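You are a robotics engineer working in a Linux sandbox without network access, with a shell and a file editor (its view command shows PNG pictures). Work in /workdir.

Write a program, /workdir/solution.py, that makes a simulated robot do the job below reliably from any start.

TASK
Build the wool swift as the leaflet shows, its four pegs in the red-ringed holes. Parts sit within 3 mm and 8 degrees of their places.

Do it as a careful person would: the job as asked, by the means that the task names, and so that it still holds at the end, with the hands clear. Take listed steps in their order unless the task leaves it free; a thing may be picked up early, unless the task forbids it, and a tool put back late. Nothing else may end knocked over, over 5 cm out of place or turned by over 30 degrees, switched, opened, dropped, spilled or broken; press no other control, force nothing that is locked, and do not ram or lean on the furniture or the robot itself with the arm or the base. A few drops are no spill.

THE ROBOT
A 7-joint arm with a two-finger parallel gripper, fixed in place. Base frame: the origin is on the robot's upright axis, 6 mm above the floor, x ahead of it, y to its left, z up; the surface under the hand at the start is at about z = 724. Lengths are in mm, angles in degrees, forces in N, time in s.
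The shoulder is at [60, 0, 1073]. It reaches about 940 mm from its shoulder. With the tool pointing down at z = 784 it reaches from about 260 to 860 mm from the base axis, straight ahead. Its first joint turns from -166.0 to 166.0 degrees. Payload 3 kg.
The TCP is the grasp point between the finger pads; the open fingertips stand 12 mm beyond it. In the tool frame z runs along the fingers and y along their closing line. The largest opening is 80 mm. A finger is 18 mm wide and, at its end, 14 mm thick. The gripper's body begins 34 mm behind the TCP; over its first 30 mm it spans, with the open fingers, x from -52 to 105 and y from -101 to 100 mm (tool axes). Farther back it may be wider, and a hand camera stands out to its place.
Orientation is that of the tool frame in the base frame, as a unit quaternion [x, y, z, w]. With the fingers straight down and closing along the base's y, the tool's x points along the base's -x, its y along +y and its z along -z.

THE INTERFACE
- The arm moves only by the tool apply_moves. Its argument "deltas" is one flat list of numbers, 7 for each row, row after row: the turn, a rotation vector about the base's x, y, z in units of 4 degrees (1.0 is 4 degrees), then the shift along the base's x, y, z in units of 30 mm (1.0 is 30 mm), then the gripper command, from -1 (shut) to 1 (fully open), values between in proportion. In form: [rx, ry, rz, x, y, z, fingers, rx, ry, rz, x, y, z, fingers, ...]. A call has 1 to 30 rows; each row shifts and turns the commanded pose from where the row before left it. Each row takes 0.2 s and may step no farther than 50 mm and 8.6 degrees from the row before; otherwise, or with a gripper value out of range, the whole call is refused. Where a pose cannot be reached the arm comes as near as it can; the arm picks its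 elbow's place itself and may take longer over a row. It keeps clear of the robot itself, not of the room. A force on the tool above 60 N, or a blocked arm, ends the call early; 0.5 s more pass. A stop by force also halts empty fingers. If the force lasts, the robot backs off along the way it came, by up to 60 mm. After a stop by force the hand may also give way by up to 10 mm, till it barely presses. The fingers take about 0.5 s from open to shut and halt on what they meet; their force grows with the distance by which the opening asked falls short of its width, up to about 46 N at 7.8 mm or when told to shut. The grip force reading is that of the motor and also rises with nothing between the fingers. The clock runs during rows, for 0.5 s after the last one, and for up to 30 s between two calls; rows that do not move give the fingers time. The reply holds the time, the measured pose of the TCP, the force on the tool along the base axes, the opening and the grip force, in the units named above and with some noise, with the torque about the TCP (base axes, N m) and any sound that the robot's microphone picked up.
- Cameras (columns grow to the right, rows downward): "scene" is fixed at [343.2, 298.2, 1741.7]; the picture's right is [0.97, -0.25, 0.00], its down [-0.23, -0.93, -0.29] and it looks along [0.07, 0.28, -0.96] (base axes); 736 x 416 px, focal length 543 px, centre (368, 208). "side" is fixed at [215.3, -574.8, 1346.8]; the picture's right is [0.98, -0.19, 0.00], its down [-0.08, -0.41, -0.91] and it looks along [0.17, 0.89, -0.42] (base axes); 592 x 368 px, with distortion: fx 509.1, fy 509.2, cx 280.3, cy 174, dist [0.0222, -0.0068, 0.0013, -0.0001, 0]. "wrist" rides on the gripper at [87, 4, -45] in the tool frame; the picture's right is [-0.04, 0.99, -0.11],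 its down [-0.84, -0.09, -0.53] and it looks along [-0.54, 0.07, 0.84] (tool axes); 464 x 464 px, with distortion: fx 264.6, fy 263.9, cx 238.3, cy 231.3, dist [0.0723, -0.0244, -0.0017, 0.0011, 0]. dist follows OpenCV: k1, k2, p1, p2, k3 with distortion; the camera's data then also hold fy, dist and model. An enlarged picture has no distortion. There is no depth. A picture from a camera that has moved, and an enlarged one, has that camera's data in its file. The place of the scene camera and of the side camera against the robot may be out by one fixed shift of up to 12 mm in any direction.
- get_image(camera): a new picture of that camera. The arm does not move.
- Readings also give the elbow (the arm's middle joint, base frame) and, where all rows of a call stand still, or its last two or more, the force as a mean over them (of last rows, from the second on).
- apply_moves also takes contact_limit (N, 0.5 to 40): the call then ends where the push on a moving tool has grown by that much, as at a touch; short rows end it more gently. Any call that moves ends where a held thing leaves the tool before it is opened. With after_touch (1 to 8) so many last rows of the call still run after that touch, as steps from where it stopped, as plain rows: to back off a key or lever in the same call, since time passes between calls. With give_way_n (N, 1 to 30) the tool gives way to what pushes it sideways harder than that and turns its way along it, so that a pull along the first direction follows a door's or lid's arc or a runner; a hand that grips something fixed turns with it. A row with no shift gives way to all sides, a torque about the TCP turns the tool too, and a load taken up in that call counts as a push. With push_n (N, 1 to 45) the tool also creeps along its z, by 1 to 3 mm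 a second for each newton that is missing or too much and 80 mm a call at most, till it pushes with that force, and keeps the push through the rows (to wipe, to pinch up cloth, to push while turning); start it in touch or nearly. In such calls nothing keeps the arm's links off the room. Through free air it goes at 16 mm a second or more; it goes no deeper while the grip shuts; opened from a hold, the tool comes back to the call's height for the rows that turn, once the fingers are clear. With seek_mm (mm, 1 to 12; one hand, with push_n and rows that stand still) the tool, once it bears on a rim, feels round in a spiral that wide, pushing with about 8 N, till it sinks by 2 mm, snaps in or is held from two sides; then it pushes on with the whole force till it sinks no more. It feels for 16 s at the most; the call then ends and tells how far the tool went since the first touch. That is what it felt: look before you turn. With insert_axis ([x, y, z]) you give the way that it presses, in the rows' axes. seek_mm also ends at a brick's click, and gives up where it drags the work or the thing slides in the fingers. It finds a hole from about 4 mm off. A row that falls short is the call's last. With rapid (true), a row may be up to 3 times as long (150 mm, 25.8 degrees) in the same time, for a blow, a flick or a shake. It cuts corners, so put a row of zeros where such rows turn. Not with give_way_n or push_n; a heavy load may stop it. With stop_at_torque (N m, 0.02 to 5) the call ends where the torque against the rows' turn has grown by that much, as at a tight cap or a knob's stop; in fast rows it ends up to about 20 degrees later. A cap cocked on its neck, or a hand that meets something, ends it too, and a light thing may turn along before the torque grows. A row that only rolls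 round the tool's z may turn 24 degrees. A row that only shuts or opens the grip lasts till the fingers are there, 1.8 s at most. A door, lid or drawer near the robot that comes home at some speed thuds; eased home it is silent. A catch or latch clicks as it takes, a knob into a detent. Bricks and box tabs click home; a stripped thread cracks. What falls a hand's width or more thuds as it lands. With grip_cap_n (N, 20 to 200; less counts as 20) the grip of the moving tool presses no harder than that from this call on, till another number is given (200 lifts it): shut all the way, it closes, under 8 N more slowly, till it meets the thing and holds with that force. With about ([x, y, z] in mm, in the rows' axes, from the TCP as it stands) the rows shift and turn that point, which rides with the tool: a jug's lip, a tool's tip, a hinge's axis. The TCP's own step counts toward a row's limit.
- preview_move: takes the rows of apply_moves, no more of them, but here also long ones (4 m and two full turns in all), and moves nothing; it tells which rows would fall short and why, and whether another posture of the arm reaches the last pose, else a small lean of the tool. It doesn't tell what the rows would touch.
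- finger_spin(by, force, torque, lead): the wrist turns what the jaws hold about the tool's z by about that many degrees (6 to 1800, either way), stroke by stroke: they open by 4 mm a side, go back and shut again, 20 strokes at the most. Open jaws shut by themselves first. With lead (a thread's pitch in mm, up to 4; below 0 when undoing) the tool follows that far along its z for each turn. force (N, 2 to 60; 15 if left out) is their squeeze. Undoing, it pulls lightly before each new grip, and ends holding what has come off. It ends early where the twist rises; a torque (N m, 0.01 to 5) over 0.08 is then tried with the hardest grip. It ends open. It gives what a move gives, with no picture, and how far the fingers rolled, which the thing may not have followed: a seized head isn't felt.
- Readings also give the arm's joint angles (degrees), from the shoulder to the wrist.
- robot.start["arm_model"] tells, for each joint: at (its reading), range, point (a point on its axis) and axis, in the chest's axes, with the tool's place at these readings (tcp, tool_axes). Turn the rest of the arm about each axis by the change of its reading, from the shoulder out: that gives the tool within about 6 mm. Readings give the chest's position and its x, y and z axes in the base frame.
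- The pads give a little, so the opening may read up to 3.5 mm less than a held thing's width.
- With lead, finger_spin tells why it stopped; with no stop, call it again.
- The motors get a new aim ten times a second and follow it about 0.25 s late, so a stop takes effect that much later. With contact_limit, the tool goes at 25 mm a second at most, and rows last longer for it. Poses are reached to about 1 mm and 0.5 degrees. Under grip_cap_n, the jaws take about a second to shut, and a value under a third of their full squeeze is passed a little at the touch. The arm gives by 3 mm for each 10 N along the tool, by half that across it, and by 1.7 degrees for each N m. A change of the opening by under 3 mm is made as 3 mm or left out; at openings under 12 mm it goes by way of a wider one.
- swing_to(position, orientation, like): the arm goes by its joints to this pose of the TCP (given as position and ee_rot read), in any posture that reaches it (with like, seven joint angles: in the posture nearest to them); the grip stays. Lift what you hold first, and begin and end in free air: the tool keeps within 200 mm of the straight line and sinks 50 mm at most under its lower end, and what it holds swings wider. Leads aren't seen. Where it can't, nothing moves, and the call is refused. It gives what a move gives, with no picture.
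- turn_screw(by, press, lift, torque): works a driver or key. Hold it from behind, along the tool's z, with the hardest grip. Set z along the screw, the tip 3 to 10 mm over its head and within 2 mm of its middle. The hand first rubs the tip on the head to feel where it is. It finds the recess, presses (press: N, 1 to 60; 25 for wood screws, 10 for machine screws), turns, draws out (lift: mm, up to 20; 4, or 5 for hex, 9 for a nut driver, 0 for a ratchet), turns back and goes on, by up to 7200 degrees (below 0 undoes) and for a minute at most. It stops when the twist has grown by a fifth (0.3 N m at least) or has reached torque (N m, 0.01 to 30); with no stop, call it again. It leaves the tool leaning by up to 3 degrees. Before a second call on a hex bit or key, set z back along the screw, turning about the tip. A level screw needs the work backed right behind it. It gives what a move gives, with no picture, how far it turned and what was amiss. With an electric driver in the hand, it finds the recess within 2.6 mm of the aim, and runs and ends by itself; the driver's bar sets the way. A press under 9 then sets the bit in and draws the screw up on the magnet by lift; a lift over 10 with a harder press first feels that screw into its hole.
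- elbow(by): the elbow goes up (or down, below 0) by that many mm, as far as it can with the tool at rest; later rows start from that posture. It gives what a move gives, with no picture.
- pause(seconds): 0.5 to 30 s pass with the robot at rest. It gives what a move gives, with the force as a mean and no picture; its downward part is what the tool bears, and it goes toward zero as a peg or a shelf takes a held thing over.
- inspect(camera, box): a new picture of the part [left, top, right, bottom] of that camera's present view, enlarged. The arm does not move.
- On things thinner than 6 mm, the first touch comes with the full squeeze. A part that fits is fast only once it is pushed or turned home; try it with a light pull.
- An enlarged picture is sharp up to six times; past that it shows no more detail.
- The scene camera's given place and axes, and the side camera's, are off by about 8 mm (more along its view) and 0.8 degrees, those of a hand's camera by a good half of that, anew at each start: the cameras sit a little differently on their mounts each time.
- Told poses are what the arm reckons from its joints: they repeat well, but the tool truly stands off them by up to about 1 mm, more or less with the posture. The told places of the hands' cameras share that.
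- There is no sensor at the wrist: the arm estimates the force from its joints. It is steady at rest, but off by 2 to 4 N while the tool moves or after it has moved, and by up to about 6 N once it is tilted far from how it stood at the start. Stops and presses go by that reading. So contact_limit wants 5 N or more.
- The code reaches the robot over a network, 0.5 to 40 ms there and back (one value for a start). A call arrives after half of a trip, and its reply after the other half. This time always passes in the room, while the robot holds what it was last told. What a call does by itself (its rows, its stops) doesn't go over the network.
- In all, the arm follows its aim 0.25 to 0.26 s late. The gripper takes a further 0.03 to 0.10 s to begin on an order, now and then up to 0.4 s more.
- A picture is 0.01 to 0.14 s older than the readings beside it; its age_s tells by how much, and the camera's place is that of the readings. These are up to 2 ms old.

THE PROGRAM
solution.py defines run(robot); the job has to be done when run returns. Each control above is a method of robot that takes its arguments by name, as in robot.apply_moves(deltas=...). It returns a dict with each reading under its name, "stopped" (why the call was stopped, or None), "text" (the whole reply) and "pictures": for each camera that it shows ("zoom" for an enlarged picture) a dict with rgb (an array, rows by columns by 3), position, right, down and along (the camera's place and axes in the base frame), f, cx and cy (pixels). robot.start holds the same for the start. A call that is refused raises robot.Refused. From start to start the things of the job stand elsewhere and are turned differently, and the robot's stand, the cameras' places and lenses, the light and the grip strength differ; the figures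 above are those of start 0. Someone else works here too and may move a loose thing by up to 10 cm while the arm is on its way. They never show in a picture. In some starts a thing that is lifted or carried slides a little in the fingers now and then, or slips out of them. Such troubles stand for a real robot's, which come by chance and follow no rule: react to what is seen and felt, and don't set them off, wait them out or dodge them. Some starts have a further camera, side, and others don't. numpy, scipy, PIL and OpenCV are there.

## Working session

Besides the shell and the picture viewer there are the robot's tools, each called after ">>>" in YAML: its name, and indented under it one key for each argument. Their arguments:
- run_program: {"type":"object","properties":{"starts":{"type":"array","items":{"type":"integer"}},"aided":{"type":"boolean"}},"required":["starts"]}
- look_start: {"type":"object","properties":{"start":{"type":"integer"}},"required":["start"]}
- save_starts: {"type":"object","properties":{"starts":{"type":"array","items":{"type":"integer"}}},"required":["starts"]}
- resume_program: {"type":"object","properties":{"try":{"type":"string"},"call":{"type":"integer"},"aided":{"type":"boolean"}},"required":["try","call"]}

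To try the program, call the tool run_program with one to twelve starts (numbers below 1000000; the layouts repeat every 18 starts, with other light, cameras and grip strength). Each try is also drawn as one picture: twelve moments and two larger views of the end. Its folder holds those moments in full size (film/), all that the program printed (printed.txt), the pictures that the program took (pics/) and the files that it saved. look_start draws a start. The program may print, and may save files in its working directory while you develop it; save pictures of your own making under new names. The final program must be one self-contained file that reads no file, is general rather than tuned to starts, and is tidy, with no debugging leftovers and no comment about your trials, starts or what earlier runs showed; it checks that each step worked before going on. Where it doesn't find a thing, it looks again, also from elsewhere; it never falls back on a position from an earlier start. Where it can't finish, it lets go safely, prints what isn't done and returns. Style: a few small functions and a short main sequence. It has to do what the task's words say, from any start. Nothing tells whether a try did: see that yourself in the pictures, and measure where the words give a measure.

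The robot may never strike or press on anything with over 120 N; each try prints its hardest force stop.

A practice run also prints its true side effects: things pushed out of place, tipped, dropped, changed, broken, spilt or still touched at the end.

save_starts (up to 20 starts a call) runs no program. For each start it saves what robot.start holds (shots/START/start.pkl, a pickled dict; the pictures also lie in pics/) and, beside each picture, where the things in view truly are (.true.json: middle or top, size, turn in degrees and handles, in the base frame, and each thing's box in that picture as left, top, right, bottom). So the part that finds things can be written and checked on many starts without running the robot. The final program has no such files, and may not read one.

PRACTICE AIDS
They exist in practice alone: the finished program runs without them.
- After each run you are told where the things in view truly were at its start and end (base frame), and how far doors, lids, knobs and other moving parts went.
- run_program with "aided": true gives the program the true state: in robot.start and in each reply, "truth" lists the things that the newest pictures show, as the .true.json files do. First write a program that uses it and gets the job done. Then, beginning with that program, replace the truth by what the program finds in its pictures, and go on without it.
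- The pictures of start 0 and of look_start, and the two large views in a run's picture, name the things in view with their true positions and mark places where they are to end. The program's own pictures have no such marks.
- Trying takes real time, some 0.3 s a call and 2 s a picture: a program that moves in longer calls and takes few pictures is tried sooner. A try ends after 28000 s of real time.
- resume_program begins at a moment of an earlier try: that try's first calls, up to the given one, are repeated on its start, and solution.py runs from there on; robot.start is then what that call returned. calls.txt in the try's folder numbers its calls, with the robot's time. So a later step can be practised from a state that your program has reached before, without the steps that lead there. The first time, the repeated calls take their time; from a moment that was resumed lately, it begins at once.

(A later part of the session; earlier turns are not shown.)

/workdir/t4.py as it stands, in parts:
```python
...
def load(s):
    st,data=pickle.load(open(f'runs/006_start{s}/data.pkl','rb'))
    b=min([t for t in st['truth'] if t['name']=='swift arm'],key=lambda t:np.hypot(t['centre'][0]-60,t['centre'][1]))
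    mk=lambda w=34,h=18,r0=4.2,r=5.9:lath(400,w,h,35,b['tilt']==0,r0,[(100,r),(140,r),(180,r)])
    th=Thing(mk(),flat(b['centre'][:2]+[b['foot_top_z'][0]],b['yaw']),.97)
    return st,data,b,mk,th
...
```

View /tmp/s.png

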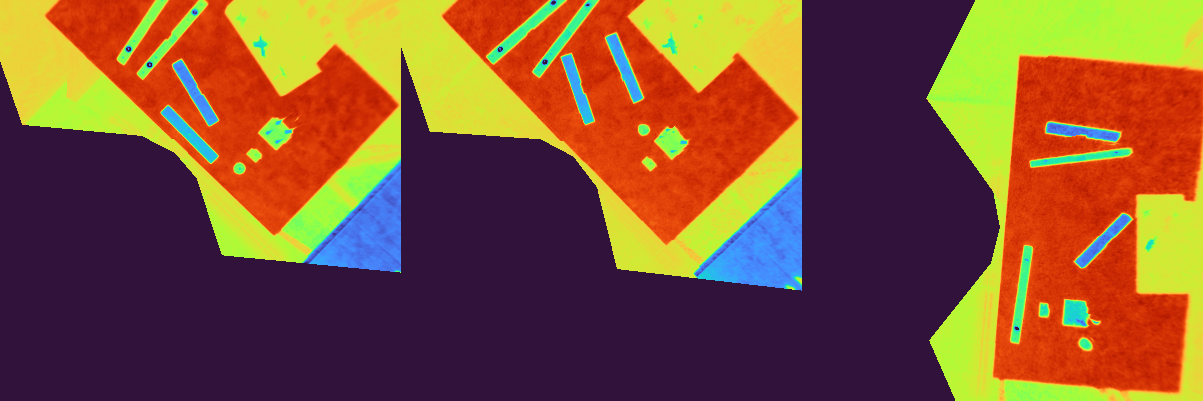

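```bash
cd /workdir && ls -la . src runs shots | head -100 && cat build.sh && cat src/a_vision.py
```

```text
.:
total 124
drwxr-xr-x  8 agent agent  4096 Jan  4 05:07 .
drwxr-xr-x 22 root  root   4096 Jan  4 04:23 ..
drwxr-xr-x  2 agent agent  4096 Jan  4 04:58 __pycache__
-rw-r--r--  1 agent agent  1563 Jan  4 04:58 base.py
-rwxr-xr-x  1 agent agent    78 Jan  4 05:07 build.sh
-rw-r--r--  1 agent agent   636 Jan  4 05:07 dbg.py
-rw-r--r--  1 agent agent  1029 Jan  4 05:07 dev.py
-rw-r--r--  1 agent agent   843 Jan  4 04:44 mont.py
drwxr-xr-x  2 agent agent  4096 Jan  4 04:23 pics
drwxr-xr-x 13 agent agent  4096 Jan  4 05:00 runs
-rw-r--r--  1 agent agent   337 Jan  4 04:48 sh.py
drwxr-xr-x 32 agent agent  4096 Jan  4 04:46 shots
-rw-r--r--  1 agent agent 26102 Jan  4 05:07 sol.py
-rw-r--r--  1 agent agent   787 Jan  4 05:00 solution.py
drwxr-xr-x  3 agent agent  4096 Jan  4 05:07 src
drwxr-xr-x  3 agent agent  4096 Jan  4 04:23 start0
-rw-r--r--  1 agent agent   624 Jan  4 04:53 t1.py
-rw-r--r--  1 agent agent  1174 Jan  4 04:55 t2.py
-rw-r--r--  1 agent agent  2601 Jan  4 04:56 t3.py
-rw-r--r--  1 agent agent  1138 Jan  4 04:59 t4.py
-rw-r--r--  1 agent agent  1007 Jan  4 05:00 t5.py
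-rw-r--r--  1 agent agent  1010 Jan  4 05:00 t6.py
-rw-r--r--  1 agent agent  1202 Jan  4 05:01 t7.py
-rw-r--r--  1 agent agent  1663 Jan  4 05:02 t8.py
-rw-r--r--  1 agent agent  1770 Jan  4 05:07 t9.py

runs:
total 52
drwxr-xr-x 13 agent agent 4096 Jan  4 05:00 .
drwxr-xr-x  8 agent agent 4096 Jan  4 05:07 ..
drwxr-xr-x  4 agent agent 4096 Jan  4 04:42 002_start0
drwxr-xr-x  4 agent agent 4096 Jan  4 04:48 004_start4
drwxr-xr-x  4 agent agent 4096 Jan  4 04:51 005_start14
drwxr-xr-x  4 agent agent 4096 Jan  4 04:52 005_start4
drwxr-xr-x  4 agent agent 4096 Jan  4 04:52 005_start5
drwxr-xr-x  4 agent agent 4096 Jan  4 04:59 006_start0
drwxr-xr-x  4 agent agent 4096 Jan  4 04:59 006_start4
drwxr-xr-x  4 agent agent 4096 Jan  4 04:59 006_start5
drwxr-xr-x  4 agent agent 4096 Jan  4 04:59 006_start7
drwxr-xr-x  4 agent agent 4096 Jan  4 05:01 007_start6
drwxr-xr-x  4 agent agent 4096 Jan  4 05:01 007_start7

shots:
total 128
drwxr-xr-x 32 agent agent 4096 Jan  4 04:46 .
drwxr-xr-x  8 agent agent 4096 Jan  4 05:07 ..
drwxr-xr-x  3 agent agent 4096 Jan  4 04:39 0
drwxr-xr-x  3 agent agent 4096 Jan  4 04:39 1
drwxr-xr-x  3 agent agent 4096 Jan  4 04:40 10
drwxr-xr-x  3 agent agent 4096 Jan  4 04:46 1008
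drwxr-xr-x  3 agent agent 4096 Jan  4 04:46 1016
drwxr-xr-x  3 agent agent 4096 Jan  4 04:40 11
drwxr-xr-x  3 agent agent 4096 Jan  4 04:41 12
drwxr-xr-x  3 agent agent 4096 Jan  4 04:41 13
drwxr-xr-x  3 agent agent 4096 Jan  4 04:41 14
drwxr-xr-x  3 agent agent 4096 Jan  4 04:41 15
drwxr-xr-x  3 agent agent 4096 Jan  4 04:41 16
drwxr-xr-x  3 agent agent 4096 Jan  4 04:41 17
drwxr-xr-x  3 agent agent 4096 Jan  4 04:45 18
drwxr-xr-x  3 agent agent 4096 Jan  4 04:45 19
drwxr-xr-x  3 agent agent 4096 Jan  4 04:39 2
drwxr-xr-x  3 agent agent 4096 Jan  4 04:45 20
drwxr-xr-x  3 agent agent 4096 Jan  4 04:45 21
drwxr-xr-x  3 agent agent 4096 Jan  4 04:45 22
drwxr-xr-x  3 agent agent 4096 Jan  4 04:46 23
drwxr-xr-x  3 agent agent 4096 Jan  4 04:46 26
drwxr-xr-x  3 agent agent 4096 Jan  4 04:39 3
drwxr-xr-x  3 agent agent 4096 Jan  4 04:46 30
drwxr-xr-x  3 agent agent 4096 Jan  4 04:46 36
drwxr-xr-x  3 agent agent 4096 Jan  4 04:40 4
drwxr-xr-x  3 agent agent 4096 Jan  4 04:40 5
drwxr-xr-x  3 agent agent 4096 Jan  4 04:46 54
drwxr-xr-x  3 agent agent 4096 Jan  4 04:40 6
drwxr-xr-x  3 agent agent 4096 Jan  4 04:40 7
drwxr-xr-x  3 agent agent 4096 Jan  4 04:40 8
drwxr-xr-x  3 agent agent 4096 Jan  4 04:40 9

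src:
total 44
drwxr-xr-x 3 agent agent  4096 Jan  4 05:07 .
drwxr-xr-x 8 agent agent  4096 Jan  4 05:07 ..
drwxr-xr-x 2 agent agent  4096 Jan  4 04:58 __pycache__
-rw-r--r-- 1 agent agent 15948 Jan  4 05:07 a_vision.py
-rw-r--r-- 1 agent agent  5756 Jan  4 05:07 b_hand.py
-rw-r--r-- 1 agent agent  4398 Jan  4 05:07 c_find.py
#!/bin/bash
cd /workdir; cat src/[a-z]_*.py > sol.py; python3 -c "import sol"
"""Builds the wool swift: base bar, cross bar, spindle, spacer disc, two arms and four pegs.

The parts are found with the wrist camera by fitting their shapes to the edges in its pictures.
Lengths are in mm and angles in degrees; shapes are nominal and share one measured size factor.
"""
from dataclasses import dataclass, field, replace

import cv2
import numpy as np
from scipy import ndimage
from scipy.spatial.transform import Rotation

X, Y, Z = np.eye(3)
DOWN = np.diag([-1.0, 1.0, -1.0])
COLOUR_AXES = np.array([[1 / 3, 1 / 3, 1 / 3], [-2.5, 2.5, 0], [0, 1, -1]])
CLEAR_EDGE = 0.05


class Setback(Exception):
    """A step did not work out; it may be tried again."""


# ---------------------------------------------------------------- geometry

def turn(vector):
    """Rotation matrix of a rotation vector in degrees."""
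    return Rotation.from_rotvec(np.array(vector, float), degrees=True).as_matrix()


def rotvec(matrix):
    return Rotation.from_matrix(matrix).as_rotvec(degrees=True)


def heading(vector):
    return np.degrees(np.arctan2(vector[..., 1], vector[..., 0]))


def bearing(angle):
    return np.stack([np.cos(np.radians(angle)), np.sin(np.radians(angle)), 0 * angle], -1)


def wrap(angle, period=360):
    return (angle + period / 2) % period - period / 2


def unit(vectors):
    return vectors / (np.linalg.norm(vectors, axis=-1, keepdims=True) + 1e-9)


def apart(a, b):
    """Level distance between points."""
    return np.linalg.norm((np.asarray(a) - b)[..., :2], axis=-1)


@dataclass(frozen=True)
class Pose:
    p: np.ndarray
    R: np.ndarray

    def __call__(self, points):
        return np.asarray(points, float) @ self.R.T + self.p

    def __matmul__(self, other):
        return Pose(self(other.p), self.R @ other.R)

    def inv(self):
        return Pose(-self.p @ self.R, self.R.T)

    def moved(self, shift):
        return Pose(self.p + shift, self.R)

    def lifted_to(self, z):
        return self.moved((z - self.p[2]) * Z)

    def stepped(self, step):
        """Shifted by step[:3] and turned by step[3:6], both in its own axes."""
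        return self @ Pose(np.asarray(step[:3], float), turn(step[3:6]))

    @property
    def yaw(self):
        return heading(self.R[:, 0])

    @property
    def tilt(self):
        return np.degrees(np.arccos(np.clip(abs(self.R[2, 2]), 0, 1)))


def level(point, yaw=0.0):
    return Pose(np.array(point, float), turn(yaw * Z))


def downward(point, yaw):
    """A tool pose with the fingers down and the camera looking towards `yaw`."""
    return Pose(np.array(point, float), turn(yaw * Z) @ DOWN)


# ---------------------------------------------------------------- the parts

def circle(radius, z=0.0, x=0.0):
    return radius * bearing(np.arange(0.0, 360, 10)) + [x, 0, z]


def cuboid(low, high):
    """Points along the edges of a box that run along x."""
    xs = np.linspace(low[0], high[0], 2 + int((high[0] - low[0]) / 10))
    return np.array([[x, y, z] for x in xs for y in (low[1], high[1]) for z in (low[2], high[2])])


def turned(*profile):
    """A convex solid of revolution from (radius, height) pairs."""
    return np.vstack([circle(radius, z) for radius, z in profile])


@dataclass(frozen=True, eq=False)
class Shape:
    """Convex solids and upward hole rims (x, z, radius); the origin is the middle of the underside."""
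    name: str
    solids: tuple
    rims: tuple = ()
    points: np.ndarray = field(init=False)

    def __post_init__(self):
        object.__setattr__(self, "points", np.vstack(self.solids))

    length = property(lambda self: np.ptp(self.points[:, 0]))
    width = property(lambda self: np.ptp(self.points[:, 1]))
    height = property(lambda self: np.ptp(self.points[:, 2]))


def lath(name, length, width, height, notch_up, peg_holes=()):
    x, y, gap = length / 2, width / 2, width / 2 + 0.7
    low, high = (0, height / 2) if notch_up else (height / 2, height)
    solids = (cuboid((-x, -y, 0), (-gap, y, height)), cuboid((-gap, -y, low), (gap, y, high)),
              cuboid((gap, -y, 0), (x, y, height)))
    return Shape(name, solids, ((0, high, 4.5), *((side * at, height, 6.05) for at in peg_holes for side in (-1, 1))))


PEG_HOLES = (100, 140, 180)
BASE_BAR = lath("base bar", 290, 44, 20, True)
CROSS_BAR = lath("cross bar", 290, 44, 20, False)
LOWER_ARM = lath("lower arm", 400, 34, 18, True, PEG_HOLES)
UPPER_ARM = lath("upper arm", 400, 34, 18, False, PEG_HOLES)
SPINDLE = Shape("spindle", (turned((2.7, 0), (4, 1.3), (4, 66.7), (2.7, 68)),))
DISC = Shape("spacer disc", (turned((20.5, 0), (22, 1.5), (22, 18.5), (20.5, 20)),), ((0, 18.5, 4.5),))
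PEG = Shape("peg", (turned((4.3, 0), (5.6, 1.5), (5.6, 16)), turned((8, 16), (8, 94)),
                    turned((8, 94), (11, 98), (11, 104), (7, 109))))
TENON = 16


@dataclass(frozen=True, eq=False)
class Thing:
    """A shape at a pose. Below the height `sunk` it is hidden; `support` tells how well it fitted."""
    shape: Shape
    pose: Pose
    size: float
    sunk: float = -1.0
    support: float = 0.0

    def points(self, local=None):
        return self.pose((self.shape.points if local is None else np.asarray(local, float)) * self.size)

    def solids(self):
        return [self.points(solid) for solid in self.shape.solids]

    @property
    def top(self):
        return self.points(self.shape.height * Z)

    def at(self, pose):
        return replace(self, pose=pose)

    def stepped(self, step):
        return replace(self, pose=self.pose.stepped(step), size=self.size + step[6])


# ---------------------------------------------------------------- pictures

def sample(image, pixels, border=cv2.BORDER_REPLICATE):
    pixels = np.clip(pixels, -9999, 9999).astype(np.float32)
    return cv2.remap(image, pixels[..., 0], pixels[..., 1], cv2.INTER_LINEAR, borderMode=border)


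class View:
    """A picture without distortion; `fix` corrects the camera's told pose, `screens` are solids in the way."""

    def __init__(self, picture, fix, screens=()):
        axes = np.column_stack([picture[key] for key in ("right", "down", "along")])
        self.told = Pose(np.array(picture["position"], float), Rotation.from_matrix(axes).as_matrix())
        self.f, self.centre = picture["f"], np.array([picture["cx"], picture["cy"]]) - 0.5
        self.fix, self.screens, self.rgb = fix, screens, picture["rgb"]
        self.extent = np.array(self.rgb.shape[1::-1])
        self.light = cv2.GaussianBlur((self.rgb.astype(np.float32) + 12) ** 2, (0, 0), 0.8)
        smooth = cv2.GaussianBlur(self.rgb.astype(np.float32), (0, 0), 1.0) + 6
        self.green = np.log(smooth[..., 1] / smooth[..., 0])

    @property
    def pose(self):
        return self.told.stepped(self.fix)

    def project(self, points, pose=None):
        local = (pose or self.pose).inv()(points)
        depth = np.maximum(local[..., 2], 1e-3)
        return local[..., :2] / depth[..., None] * self.f + self.centre, depth

    def shows(self, pixels, border=3):
        return ((pixels > border) & (pixels < self.extent - 1 - border)).all(-1)

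    def outline(self, points):
        """Indices, pixels and depths of the corners of a convex solid's outline."""
        pixels, depth = self.project(points)
        ahead = np.flatnonzero((depth > 6) & self.shows(pixels, -4000))
        if len(ahead) < 3:
            return None
        corners = ahead[cv2.convexHull(pixels[ahead].astype(np.float32), returnPoints=False)[:, 0]]
        return corners, pixels[corners], depth[corners]

    def open_at(self, pixels, border=3):
        """Which pixels lie in the picture and behind no screen."""
        mask = np.ones(self.green.shape, np.uint8)
        for hull in filter(None, map(self.outline, self.screens)):
            cv2.fillConvexPoly(mask, np.rint(hull[1]).astype(np.int32), 0)
        column, row = np.moveaxis(np.clip(pixels, 0, self.extent - 1).round().astype(int), -1, 0)
        return self.shows(pixels, border) & (mask[row, column] > 0)


# ---------------------------------------------------------------- fitting shapes to edges

def covered(hull, pixels):
    sides = np.roll(hull, -1, 0) - hull
    offset = pixels[:, None] - hull
    return (sides[:, 0] * offset[..., 1] - sides[:, 1] * offset[..., 0] >= 0).all(1)


def along_outline(local, pixels, depth, spacing):
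    """Evenly spaced model points along a closed outline, with their outward normals in the picture."""
    sides = np.roll(pixels, -1, 0) - pixels
    length = np.linalg.norm(sides, axis=1) + 1e-6
    ends = np.cumsum(length)
    marks = np.arange(spacing / 2, ends[-1], spacing)
    i = np.searchsorted(ends, marks)
    j = (i + 1) % len(pixels)
    part = 1 - (ends[i] - marks) / length[i]
    part = part * depth[i] / (part * depth[i] + (1 - part) * depth[j])
    return local[i] + part[:, None] * (local[j] - local[i]), unit(sides[i, ::-1] * [1, -1])


def model_edges(view, thing):
    """Model points on the visible outline and hole rims, their normals, and which lie on rims."""
    solids = thing.shape.solids
    pieces = [*solids, *(circle(radius, z, x) for x, z, radius in thing.shape.rims)]
    hulls = [view.outline(thing.points(piece)) for piece in pieces]
    found = [np.zeros((0, 8))]
    for k, (piece, hull) in enumerate(zip(pieces, hulls)):
        if hull is not None:
            is_rim = k >= len(solids)
            local, normal = along_outline(piece[hull[0]], hull[1], hull[2], 2.5 if is_rim else 5)
            outside = view.project(thing.points(local))[0] + 2.5 * normal
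            keep = local[:, 2] > thing.sunk
            for other in [] if is_rim else filter(None, hulls[:k] + hulls[k + 1:len(solids)]):
                keep &= ~covered(other[1], outside)
            found.append(np.c_[local, normal, outside, np.full(len(local), is_rim)][keep])
    found = np.vstack(found)
    found = found[view.open_at(found[:, 5:7], 7)]
    return found[:, :3], found[:, 3:5], found[:, 7] > 0


def edge_strength(view, pixels, normal, is_rim, offsets):
    """Colour gradient across each model point at the given pixel offsets; a rim has to be dark inside."""
    line = pixels[:, None] + offsets[None, :, None] * normal[:, None]
    sideways = (normal[:, ::-1] * [1, -1] * np.where(is_rim, 0.8, 2.0)[:, None])[:, None]
    light = sum(sample(view.light, line + k * sideways) for k in (-1, 0, 1))
    around = ndimage.uniform_filter1d(light.mean(2), 21, axis=1, mode="nearest")
    slope = np.gradient(light @ COLOUR_AXES.T, offsets, axis=1) / around[..., None]
    return np.where(is_rim[:, None], np.maximum(slope[..., 0], 0), np.linalg.norm(slope, axis=2)) * view.shows(line)


def measure_one(view, thing, reach):
    local, normal, is_rim = model_edges(view, thing)
    offsets = np.arange(-reach, reach + 0.1, 0.5)
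    if not len(local):
        return np.zeros((0, len(offsets))), np.zeros((0, 13)), is_rim
    points, camera, steps = thing.points(local), view.pose, 1e-3 * np.eye(7)
    pixels = view.project(points, camera)[0]
    shifted = [view.project(thing.stepped(step).points(local), camera)[0] for step in steps]
    shifted += [view.project(points, camera.stepped(step))[0] for step in steps[:6]]
    jacobian = np.column_stack([((other - pixels) * normal).sum(1) * 1e3 for other in shifted])
    return edge_strength(view, pixels, normal, is_rim, offsets), jacobian, is_rim


def measure(views, thing, reach):
    """Per model point: edge strengths within `reach` pixels, and how pose, size and camera move the point."""
    return [np.concatenate(column) for column in zip(*(measure_one(view, thing, reach) for view in views))]


def nearest_edges(strength):
    """Offset in pixels of the strongest edge in each row, and how far it can be trusted."""
    rows, peak = np.arange(len(strength)), strength.argmax(1)
    i = np.clip(peak, 1, strength.shape[1] - 2)
    before, top, after = (strength[rows, i + k] for k in (-1, 0, 1))
    finer = np.clip(0.5 * (before - after) / np.minimum(before - 2 * top + after, -1e-9), -1, 1)
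    return (i + finer - (strength.shape[1] - 1) / 2) / 2, (peak == i) * top ** 2 / (top ** 2 + CLEAR_EDGE ** 2)


def solve(jacobian, offset, trust, spread, taken):
    """Robust least-squares step; `taken` is the way already gone from a guess with the given spread."""
    scaled, step = jacobian * spread, np.zeros(len(spread))
    pull = taken / np.where(spread > 0, spread, 1)
    for tolerance in (3.0, 2.0, 1.2, 1.0):
        weighted = scaled.T * trust / (1 + ((offset - scaled @ step) / tolerance) ** 2) ** 2
        step = np.linalg.solve(weighted @ scaled + np.eye(len(spread)), weighted @ offset - pull)
    return step * spread


def search(views, thing, spread):
    """The step, within about twice the spread, that lays the most model points on edges."""
    jacobian = measure(views, thing, 1)[1][:, :7]
    if not len(jacobian):
        return np.zeros(7)
    reach = int(np.clip(2.2 * np.percentile(np.linalg.norm(jacobian * spread, axis=1), 90), 4, 150))
    strength, jacobian, _ = measure(views, thing, reach)
    some = slice(None, None, 1 + len(strength) // 500)
    strength, scaled = strength[some] / (strength[some] + 2 * CLEAR_EDGE), (jacobian[some, :7] * spread).T
    random, best = np.random.default_rng(0), np.zeros(7)
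    for width in (1.0, 0.5, 0.25, 0.12, 0.06, 0.06):
        blurred = ndimage.gaussian_filter1d(ndimage.maximum_filter1d(strength, 1 + int(reach * width / 4)), 2)
        steps = random.normal(size=(1500, 7)) * width
        steps[1000:] = np.eye(7)[random.choice(np.flatnonzero(spread), 500)] * random.normal(size=(500, 1))
        tries = np.vstack([best, np.clip(best + steps, -2.2, 2.2)]) * (spread > 0)
        index = np.clip(np.rint(2 * (tries @ scaled + reach)).astype(int), 0, 4 * reach)
        score = blurred[np.arange(len(blurred)), index].mean(1) - 0.002 * (tries ** 2).sum(1)
        best = tries[score.argmax()]
    return best * spread


def refine(views, thing, spread, taken):
    """Pulls a thing onto the nearest edges; with 13 spreads the camera's correction is adjusted too."""
    count = len(spread)
    for reach in (5, 3, 2.5):
        strength, jacobian, is_rim = measure(views, thing, reach)
        if len(strength) < 12:
            return replace(thing, support=0.0)
        offset, trust = nearest_edges(strength)
        step = solve(jacobian[:, :count], offset, trust, spread, taken)
        thing, taken = thing.stepped(step), taken + step
        views[0].fix[:count - 7] += step[7:]
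    hit = trust * (np.abs(offset - jacobian[:, :count] @ step) < 1.5)
    return replace(thing, support=float(np.mean([hit[kind].mean() for kind in (is_rim, ~is_rim) if kind.any()])))


def fit(views, thing, spread):
    """Fits three shifts and three turns in the thing's own axes; the support is the share of edges found."""
    spread = np.array([*spread, 0.0])
    step = search(views, thing, spread)
    return refine(views, thing.stepped(step), spread, step)


def best_fit(views, things, spread):
    return max((fit(views, thing, spread) for thing in things), key=lambda thing: thing.support)


def calibrate(views, thing):
    """Finds the camera's correction, and the height and size of a thing, from several views of it."""
    spread = np.array([20, 20, 20, 0.05, 0.05, 5, 0.05, 6, 6, 6, 1, 1, 1])
    for doubt in (1.0, 0.5, 0.25):
        rows, offsets = [], []
        for view in views:
            alone = fit([view], thing, doubt * np.array([8, 8, 8, 0, 0, 2]))
            change = thing.pose.inv() @ alone.pose
            rows.append(measure([view], thing, 1)[1] * alone.support ** 3)
            offsets.append(rows[-1][:, :6] @ np.r_[change.p, rotvec(change.R)])
        scaled = np.vstack(rows) * spread
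        step = spread * np.linalg.solve(scaled.T @ scaled + 30 * np.eye(13), scaled.T @ np.concatenate(offsets))
        thing = thing.stepped(step)
        views[0].fix += step[7:]
    for _ in range(2):
        thing = refine(views, thing, spread, np.zeros(13))
    return thing
```

```bash
cd /workdir && cat src/b_hand.py src/c_find.py && cat dev.py dbg.py sh.py mont.py && cat t9.py
```

```text
# ---------------------------------------------------------------- the hand

def finger_boxes(opening):
    """Boxes in the tool frame round both fingers, which grow thicker away from their tips."""
    boxes = []
    for half, thick, z0, z1 in ((9.5, 15, -8, 12), (11, 27, -34, -8)):
        boxes.append(((-half, opening / 2, z0), (half, opening / 2 + thick, z1)))
        boxes.append(((-half, -opening / 2 - thick, z0), (half, -opening / 2, z1)))
    return boxes


BODY_BOXES = [((-52, -101, -64), (105, 101, -34)), ((-70, -105, -250), (125, 105, -64))]


class Hand:
    """The arm, its gripper and its camera. `held` is the held thing, in the tool frame."""

    def __init__(self, robot):
        self.robot, self.fix, self.opening, self.held = robot, np.zeros(6), 80.0, None
        self.note(robot.start)
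        self.lens = View(robot.start["pictures"]["wrist"], np.zeros(6))
        self.mount = self.pose.inv() @ self.lens.told
        self.shoulder = np.add(robot.start["chest position"], robot.start["arm_model"]["point"][0])

    def note(self, reply):
        self.pose = Pose(np.array(reply["position"], float), Rotation.from_quat(reply["ee_rot"]).as_matrix())
        self.width, self.force, self.stopped = reply["width"], np.array(reply["force"]), reply["stopped"]

    def azimuth(self, point):
        return heading(point - self.shoulder)

    def twist(self, pose):
        """The tool's turn against the arm's plane, counted through the wrist's range, and its lean."""
        x, y, z, w = Rotation.from_matrix(pose.R @ DOWN).as_quat()
        yaw = 2 * np.degrees(np.arctan2(z, w))
        return wrap(yaw - self.azimuth(pose.p) - 45) + 45, rotvec(pose.R @ DOWN @ turn(-yaw * Z))

    def slack(self, pose):
        """How far, in mm or degrees, a pose lies inside what the arm reaches with ease."""
        flange = pose(-207 * Z) - self.shoulder
        out = np.hypot(flange[0], flange[1])
        twist = self.twist(pose)[0]
        return min(706 - np.hypot(out - 88, flange[2]), out - 250, twist + 104, 194 - twist)

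    def path(self, goal, step, start=None):
        """Poses along a straight line to the goal, turning the way that the wrist can go."""
        start = start or self.pose
        (twist0, lean0), (twist1, lean1) = self.twist(start), self.twist(goal)
        yaw0 = twist0 + self.azimuth(start.p)
        spin = twist1 - twist0 + wrap(self.azimuth(goal.p) - self.azimuth(start.p))
        count = 1 + int(max(np.linalg.norm(goal.p - start.p) / step, (abs(spin) + np.linalg.norm(lean1 - lean0)) / 7.5))
        return [Pose(start.p + t * (goal.p - start.p), turn(lean0 + t * (lean1 - lean0)) @ turn((yaw0 + t * spin) * Z) @ DOWN)
                for t in np.linspace(0, 1, count + 1)]

    def send(self, rows, **options):
        deltas = [float(value) for row in rows for value in (*row, self.opening / 40 - 1)]
        self.note(self.robot.apply_moves(deltas=deltas, **options))

    def push(self, goal, step, **options):
        """Goes straight to the goal, or as far as the call gets."""
        poses = self.path(goal, step)
        rows = [np.r_[rotvec(b.R @ a.R.T) / 4, (b.p - a.p) / 30] for a, b in zip(poses, poses[1:])] + [np.zeros(6)]
        for first in range(0, len(rows), 30):
            self.send(rows[first:first + 30], **options)
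            if self.stopped:
                break
        if self.held and self.width < 3:
            name, self.held = self.held.shape.name, None
            raise Setback(f"the {name} slipped out of the fingers")

    def move(self, goal, step=40, **options):
        self.push(goal, step, **options)
        if np.linalg.norm(goal.p - self.pose.p) > 4 or np.linalg.norm(rotvec(goal.R @ self.pose.R.T)) > 2:
            raise Setback(f"the arm did not get to {goal.p.round()} ({self.stopped})")

    def settle(self, goal, tip=np.zeros(3)):
        """Small corrections, till the given tool point stands within a fraction of a millimetre."""
        self.move(goal, 15)
        for _ in range(5):
            miss = goal(tip) - self.pose(tip)
            if np.hypot(*miss[:2]) < 0.3 and abs(miss[2]) < 1:
                break
            self.push(self.pose.moved(0.7 * miss), 15)

    def grip(self, opening):
        self.opening = float(np.clip(opening, 0, 80))
        self.send([np.zeros(6)] * 2)

    def box_round(self, points, margin):
        """The square of the camera's picture that shows these points."""
        pixels, depth = self.lens.project(points, (self.pose @ self.mount).stepped(self.fix))
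        pixels = np.clip(pixels, 0, self.lens.extent)
        pad = margin * self.lens.f / max(depth.mean(), 30)
        half = np.clip(np.ptp(pixels, axis=0).max() / 2 + pad, min(self.lens.extent) / 10, min(self.lens.extent) / 2)
        middle = np.clip((pixels.min(0) + pixels.max(0)) / 2, half, self.lens.extent - half)
        return [*(middle - half), *(middle + half)]

    def look(self, points=None, margin=15, at_held=False):
        """A picture, enlarged on the points; fingers and the held thing are marked as in the way."""
        box = [0, 0, *self.lens.extent] if points is None else self.box_round(np.atleast_2d(points), margin)
        picture = self.robot.inspect(camera="wrist", box=[float(side) for side in box])["pictures"]["zoom"]
        view = View(picture, self.fix)
        view.tool = view.told @ self.mount.inv()
        solids = [cuboid(np.subtract(low, 1), np.add(high, 1)) for low, high in finger_boxes(self.width)]
        solids.append(cuboid((-35, -101, -100), (33, 101, -33)))
        if self.held and not at_held:
            solids += [solid + 1.5 * np.sign(solid - solid.mean(0)) for solid in self.held.solids()]
        view.screens = [view.tool(solid) for solid in solids]
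        return view


# ---------------------------------------------------------------- finding things from above

TABLE_TONE, WOOD_TONE = -0.10, -0.23


def grid(centre, half, cell, z):
    """Level points round a centre, rows along y and columns along x."""
    marks = np.arange(-half, half + cell / 2, cell)
    x, y = np.meshgrid(centre[0] + marks, centre[1] + marks)
    return np.dstack([x, y, np.full_like(x, z)])


def greenness(views, points):
    """The greenest that each point looks in any view, against the table's own tone; NaN where it is unseen."""
    tone = np.percentile([view.green[::8, ::8] for view in views], 80)
    best = np.full(points.shape[:2], np.nan)
    for view in views:
        pixels = view.project(points)[0]
        best = np.fmax(best, np.where(view.open_at(pixels), sample(view.green, pixels) - tone, np.nan))
    return best


def largest(mask):
    labels, count = ndimage.label(mask)
    return labels == 1 + np.argmax(np.bincount(labels.ravel(), minlength=2)[1:]) if count else mask


def filled_hull(mask):
    hull = np.zeros(mask.shape, np.uint8)
    if mask.any():
        cv2.fillConvexPoly(hull, cv2.convexHull(np.argwhere(mask)[:, ::-1].astype(np.int32)), 1)
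    return hull > 0


def near_thing(thing, points, margin):
    """Which points lie within a margin of the thing's footprint."""
    hull = cv2.convexHull(thing.points()[:, :2].astype(np.float32))[:, 0].astype(float)
    inside = np.ones(points.shape[:-1], bool)
    for angle in np.arange(0.0, 360, 45) + thing.pose.yaw:
        axis = bearing(angle)[:2]
        inside &= points[..., :2] @ axis <= (hull @ axis).max() + margin
    return inside


def strip_template(length, width, yaw, cell):
    """Rewards a filled strip and penalises anything close beside it or beyond its ends."""
    local = np.abs(level([0, 0, 0], yaw).inv()(grid([0, 0], cell * int((length / 2 + 40) / cell), cell, 0)))
    along, across = local[..., 0] - length / 2, local[..., 1] - width / 2
    inside = (along < 0) & (across < 0)
    beside = (along < 0) & (across > 8) & (across < 18)
    beyond = (along > 14) & (along < 30) & (across < 0)
    return (inside / inside.sum() - 0.6 * beside / beside.sum() - 0.3 * beyond / beyond.sum()).astype(np.float32)


def find_strips(mask, points, length, width, count):
    """Level poses of the strips of this size that match a mask best, the best first."""
    cell, best, yaws = points[0, 1, 0] - points[0, 0, 0], np.zeros(mask.shape), np.zeros(mask.shape)
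    for yaw in np.arange(0.0, 180, 2.5):
        score = cv2.filter2D(mask.astype(np.float32), -1, strip_template(length, width, yaw, cell))
        best, yaws = np.maximum(best, score), np.where(score > best, yaw, yaws)
    found = []
    while len(found) < count and best.max() > 0.45:
        index = np.unravel_index(best.argmax(), best.shape)
        found.append(level(points[index], yaws[index]))
        local = np.abs(found[-1].inv()(points))
        best[(local[..., 0] < length / 2) & (local[..., 1] < width / 2 + 10)] = 0
    return found


def roundness(view, points, radius):
    """How well a level circle round each point lies on edges of the view."""
    pixels, cell = view.project(points)[0], points[0, 1, 0] - points[0, 0, 0]
    light = cv2.GaussianBlur(sample(view.light, pixels), (0, 0), 0.5 / cell)
    around = cv2.blur(light.mean(2), (9, 9))[..., None]
    down, across = (np.gradient(light @ COLOUR_AXES.T, cell, axis=axis) / around for axis in (0, 1))
    seen, score = view.open_at(pixels), 0
    for c, s, _ in bearing(np.arange(0.0, 180, 15)):
        edge = np.linalg.norm(c * across + s * down, axis=2) - np.linalg.norm(c * down - s * across, axis=2)
        edge = cv2.dilate(seen * np.maximum(edge, 0) / (np.abs(edge) + 0.15), np.ones((3, 3)))
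        for side in (-radius / cell, radius / cell):
            score = score + np.roll(edge, (round(side * s), round(side * c)), (0, 1)) / 24
    return score


def find_circles(views, centre, half, z, radius, count):
    """The middles of the level circles at this height that all the views agree on best."""
    points = grid(centre, half, 0.7, z)
    score = cv2.GaussianBlur(np.mean([roundness(view, points, radius) for view in views], 0), (0, 0), 1)
    found = []
    for _ in range(count):
        found.append(points[np.unravel_index(score.argmax(), score.shape)])
        score[apart(points, found[-1]) < radius] = -1
    return found
"""dev wrapper: records all calls and replies; draws fits"""
import sys,pickle,os,time,traceback,numpy as np
sys.path.insert(0,'/workdir')
import sol
from dbg import overlay
class Rec:
    def __init__(s,robot):
        s.r=robot; s.start=robot.start; s.Refused=robot.Refused; s.n=0
    def __getattr__(s,name):
        def call(**k):
            a=getattr(s.r,name)(**k); s.n+=1
            if name not in('inspect','get_image'):
                o={x:y for x,y in k.items() if x!='deltas'}
                print(f"   [{s.n}] t={a.get('time_s')} {name} {o or ''} n={len(k.get('deltas',[]))//7} p={a.get('position')} F={a.get('force')} w={a.get('width')} gf={a.get('gripper_force')}",('STOP '+str(a['stopped'])) if a['stopped'] else '', [l for l in a['text'].split('\n') if l.split(':')[0] not in KNOWN] or '')
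            return a
        return call
KNOWN={'time_s','position','ee_rot','force','ft_torque','width','gripper_force','joint angles','elbow','chest position','chest axes',"joints allow a turn about the tool's z of"}
import numpy as np,cv2,pickle
from PIL import Image
from mont import sheet
def overlay(S,view,things,k=1,screens=True):
    im=cv2.resize(view.rgb,None,fx=k,fy=k,interpolation=cv2.INTER_CUBIC).copy()
    if screens:
        for h in filter(None,map(view.outline,view.screens)): cv2.polylines(im,[np.rint(h[1]*k).astype(np.int32)],True,(80,80,255),1)
    for t in things:
        l,n,r=S.model_edges(view,t)
        for p,rr in zip(view.project(t.points(l))[0],r):
            q=np.rint((p+.5)*k-.5).astype(int); cv2.circle(im,(int(q[0]),int(q[1])),0 if k<2 else 1,(0,255,255) if rr else (255,120,255),-1)
    return Image.fromarray(im)
import sys,glob
from mont import sheet
from PIL import Image
# usage: sh.py run cols n1 n2 ...
d=sys.argv[1]; cols=int(sys.argv[2]); ims=[];lab=[]
for n in sys.argv[3:]:
    for f in sorted(glob.glob(f'runs/{d}*/pics/{int(n):03d}_*.png')):
        ims.append(Image.open(f)); lab.append(f.split('/')[-1])
sheet(ims,cols,'/tmp/s.png',lab)
import pickle,sys,numpy as np
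from PIL import Image,ImageDraw
def sheet(ims,cols,out,labels=None):
    w=max(i.size[0] for i in ims);h=max(i.size[1] for i in ims)
    rows=(len(ims)+cols-1)//cols
    S=Image.new('RGB',(w*cols,h*rows))
    for k,i in enumerate(ims):
        S.paste(i,((k%cols)*w,(k//cols)*h))
        if labels: ImageDraw.Draw(S).text(((k%cols)*w+4,(k//cols)*h+4),str(labels[k]),fill=(255,255,0))
    S.save(out)
if __name__=='__main__':
    D=[pickle.load(open(f'shots/{s}/start.pkl','rb')) for s in range(18)]
    for s,d in enumerate(D): print(s,d['position'],d['joint angles'],{k:(p['rgb'].shape,np.round(p['position']),round(p['f'])) for k,p in d['pictures'].items()})
    for j in range(3):
        sheet([Image.fromarray(d['pictures']['scene']['rgb']) for d in D[j*6:j*6+6]],2,f'/tmp/sc{j}.png',list(range(j*6,j*6+6)))
import sol as S,time
from sol import *
from dbg import *
np.set_printoptions(precision=2,suppress=True,linewidth=150)
ims=[]
for s in (0,4,5):
    st,data=pickle.load(open(f'runs/006_start{s}/data.pkl','rb')); fix=np.zeros(6)
    V=lambda tag:[View(d[4],fix) for d in data if d[0]==tag]
    t0=time.time(); pts=grid([400,100],800,4.,738); g=greenness(V('survey'),pts); table=filled_hull(largest(g>TABLE_TONE)); wood=table&(g<WOOD_TONE)
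    arms=[Thing(LOWER_ARM,p.lifted_to(728),.97) for p in find_strips(wood,pts,388,36,2)]
    for a in arms: wood&=~near_thing(a,pts,10)
    bars=[Thing(BASE_BAR,p.lifted_to(728),.97) for p in find_strips(wood,pts,281,46,2)]
    print(time.time()-t0,[(t.pose.p,round(t.pose.yaw)) for t in arms+bars]); print([(t['centre'],t['yaw']%180) for t in st['truth'] if t['size'][0]>200])
    ims.append(Image.fromarray(cv2.applyColorMap(np.clip((np.nan_to_num(g,nan=-1)+.6)/.7*255,0,255).astype(np.uint8),cv2.COLORMAP_TURBO)[::-1,:,::-1]))
    a=min(arms,key=lambda t:apart(t.pose.p,[60,0,0])); vs=V('cal')
    a=best_fit(vs[:1],[replace(a,shape=sh) for sh in (LOWER_ARM,UPPER_ARM)],[10,10,10,0,0,2]); a=calibrate(vs,a); print(a.shape.name,a.pose.p,a.size,a.support,fix,time.time()-t0)
    z0=a.pose.p[2]
    for tag,name,sh,z,r,n,foot,sunk in (('peg','swift peg',PEG,101,11,7,4,17),('spindle','steel spindle',SPINDLE,67,4,4,4,22),('disc','swift spacer disc',DISC,19,21.5,3,0,-1)):
        c=np.mean([t['centre'] for t in st['truth'] if t['name']==name],0); t0=time.time()
        for p in find_circles(V(tag),c,110,z0+foot+z*a.size,r*a.size,n):
            f=fit(V(tag),Thing(sh,level([p[0],p[1],z0+foot]),a.size,sunk),[1.5,1.5,1.5,0,0,0]); print('  ',tag,p,f.pose.p,round(f.support,2))
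        print(time.time()-t0)
sheet(ims,3,'/tmp/s.png')
```

View /workdir/start0/pics/000_scene.png

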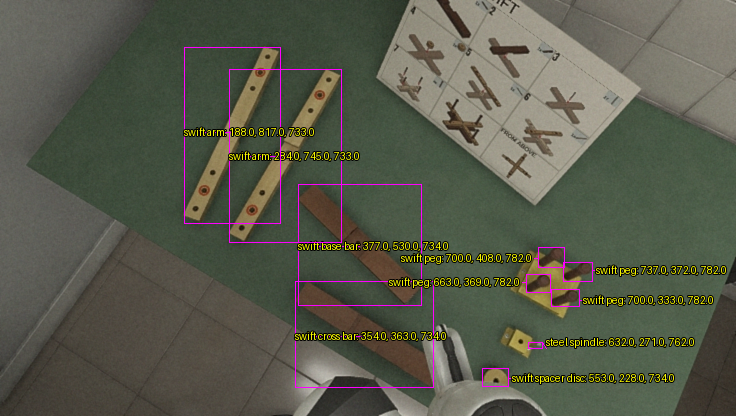

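View /workdir/start0/pics/000_side.png

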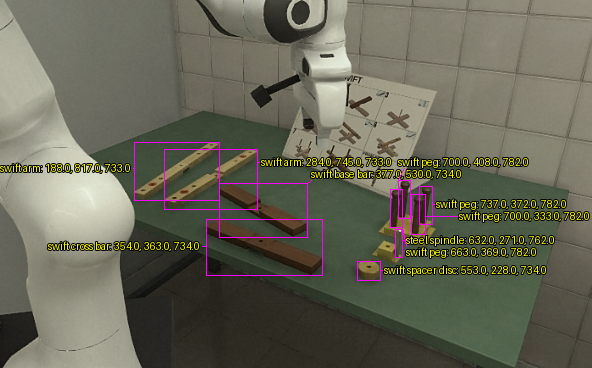

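```bash
cd /workdir && python3 mont.py >/dev/null; python3 -c "
import pickle
d=pickle.load(open('shots/0/start.pkl','rb'))
print({k:v for k,v in d.items() if k not in ('pictures',)})
print({k:{a:b for a,b in v.items() if a!='rgb'} for k,v in d['pictures'].items()})
"; cat shots/0/pics/000_scene.true.json; ls runs/006_start0 runs/006_start0/pics | head -40; cat runs/006_start0/printed.txt | head -30
```

```text
{'stopped': None, 'text': 'time_s: 0.0\nposition: [431.5, 222.1, 1044.4]\nee_rot: [0.001, 1.0, 0.0, -0.001]\nforce: [0.0, 0.0, 0.0]\nft_torque: [0.0, 0.0, 0.0]\nwidth: 80.0\ngripper_force: 0.0\njoint angles: [29.3, -18.0, 1.5, 142.2, 0.6, 55.8, 30.4]\nelbow: [41.9, -6.8, 1399.0]\nchest position: [-0.0, 0.0, 1072.9]\nchest axes: [[1.0, -0.0004, 0.0], [0.0004, 1.0, 0.0], [0.0, 0.0, 1.0]]', 'time_s': 0.0, 'position': [431.5, 222.1, 1044.4], 'ee_rot': [0.001, 1.0, 0.0, -0.001], 'force': [0.0, 0.0, 0.0], 'ft_torque': [0.0, 0.0, 0.0], 'width': 80.0, 'gripper_force': 0.0, 'joint angles': [29.3, -18.0, 1.5, 142.2, 0.6, 55.8, 30.4], 'elbow': [41.9, -6.8, 1399.0], 'chest position': [-0.0, 0.0, 1072.9], 'chest axes': [[1.0, -0.0004, 0.0], [0.0004, 1.0, 0.0], [0.0, 0.0, 1.0]], 'arm_model': {'at': [29.31, -17.99, 1.52, 142.18, 0.64, 55.84, 30.44], 'range': [[-164.0, 164.0], [-99.0, 99.0], [-164.0, 164.0], [6.0, 174.0], [-164.0, 164.0], [-33.0, 179.0], [-209.0, 119.0]], 'point': [[60.0, 0.0, 0.0], [60.0, 0.0, 0.0], [-25.1, -47.8, 300.5], [42.2, -7.5, 326.0], [355.6, 177.6, 178.5], [355.6, 177.6, 178.5], [431.4, 222.2, 71.4]], 'axis': [[0.0, 0.0, 1.0], [-0.4895, 0.872, 0.0], [-0.2694, -0.1512, 0.9511], [-0.5114, 0.8593, -0.0082], [0.7132, 0.419, -0.562], [-0.506, 0.8625, 0.001], [-0.001, 0.0005, -1.0]], 'slides': [False, False, False, False, False, False, False], 'tcp': [431.3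, 222.3, -28.6], 'tool_axes': [[-1.0, 0.0007, 0.001], [0.0007, 1.0, 0.0005], [-0.001, 0.0005, -1.0]]}}
{'scene': {'position': array([ 343.2,  298.2, 1741.7]), 'right': array([ 0.9694, -0.2456,  0.    ]), 'down': array([-0.2349, -0.9269, -0.2928]), 'along': array([ 0.0719,  0.2838, -0.9562]), 'f': 542.8, 'cx': 368.0, 'cy': 208.0, 'age_s': 0.017}, 'wrist': {'position': array([ 343.6,  225.9, 1090. ]), 'right': array([0.0387, 0.9936, 0.1061]), 'down': array([ 0.8427, -0.0896,  0.5308]), 'along': array([ 0.5369,  0.0689, -0.8408]), 'f': 264.6, 'cx': 238.3, 'cy': 231.3, 'fy': 263.9, 'dist': array([ 0.0723, -0.0244, -0.0017,  0.0011,  0.    ]), 'model': 'radial', 'age_s': 0.046}, 'side': {'position': array([ 215.3, -574.8, 1346.8]), 'right': array([ 0.9823, -0.1876,  0.    ]), 'down': array([-0.0789, -0.413 , -0.9073]), 'along': array([ 0.1702,  0.8912, -0.4204]), 'f': 509.1, 'cx': 280.3, 'cy': 174.0, 'fy': 509.2, 'dist': array([ 0.0222, -0.0068,  0.0013, -0.0001,  0.    ]), 'model': 'radial', 'age_s': 0.036}}
{"time_s": 0.0, "things": [{"name": "swift base bar", "centre": [377.0, 530.0, 734.0], "size": [285.0, 43.0, 20.0], "yaw": 121.0, "tilt": 0, "foot_top_z": [724.0, 744.0], "box": [298, 184, 421, 305]}, {"name": "swift cross bar", "centre": [354.0, 363.0, 734.0], "size": [285.0, 43.0, 20.0], "yaw": 135.0, "tilt": 0, "foot_top_z": [724.0, 744.0], "box": [295, 281, 433, 387]}, {"name": "steel spindle", "centre": [632.0, 271.0, 762.0], "size": [8.0, 8.0, 67.0], "yaw": -40.0, "tilt": 0, "foot_top_z": [728.0, 795.0], "box": [528, 342, 542, 348]}, {"name": "swift spacer disc", "centre": [553.0, 228.0, 734.0], "size": [42.0, 42.0, 20.0], "yaw": -149.0, "tilt": 0, "foot_top_z": [724.0, 744.0], "box": [482, 368, 508, 386]}, {"name": "swift arm", "centre": [284.0, 745.0, 733.0], "size":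 [394.0, 33.0, 18.0], "yaw": 49.0, "tilt": 0, "foot_top_z": [724.0, 742.0], "box": [229, 69, 341, 242]}, {"name": "swift arm", "centre": [188.0, 817.0, 733.0], "size": [394.0, 33.0, 18.0], "yaw": 56.0, "tilt": 180, "foot_top_z": [724.0, 742.0], "box": [184, 47, 280, 223]}, {"name": "swift peg", "centre": [663.0, 369.0, 782.0], "size": [22.0, 22.0, 107.0], "yaw": -44.0, "tilt": 0, "foot_top_z": [728.0, 835.0], "box": [526, 274, 550, 292]}, {"name": "swift peg", "centre": [700.0, 333.0, 782.0], "size": [22.0, 22.0, 107.0], "yaw": -44.0, "tilt": 0, "foot_top_z": [728.0, 835.0], "box": [551, 289, 579, 306]}, {"name": "swift peg", "centre": [700.0, 408.0, 782.0], "size": [22.0, 22.0, 107.0], "yaw": -44.0, "tilt": 0, "foot_top_z": [728.0, 835.0], "box": [538, 247, 564, 267]}, {"name": "swift peg", "centre": [737.0, 372.0, 782.0], "size": [22.0, 22.0, 107.0], "yaw": -44.0, "tilt": 0, "foot_top_z": [728.0, 835.0], "box": [563, 262, 592, 281]}]}runs/006_start0:
calls.txt
data.pkl
film
film.png
pics
printed.txt
solution.py

runs/006_start0/pics:
000_scene.json
000_scene.png
000_side.json
000_side.png
000_wrist.json
000_wrist.png
002_zoom.json
002_zoom.png
004_zoom.json
004_zoom.png
007_zoom.json
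007_zoom.png
009_zoom.json
009_zoom.png
012_zoom.json
012_zoom.png
015_zoom.json
015_zoom.png
017_zoom.json
017_zoom.png
019_zoom.json
019_zoom.png
022_zoom.json
022_zoom.png
024_zoom.json
024_zoom.png
026_zoom.json
026_zoom.png
029_zoom.json
029_zoom.png
```

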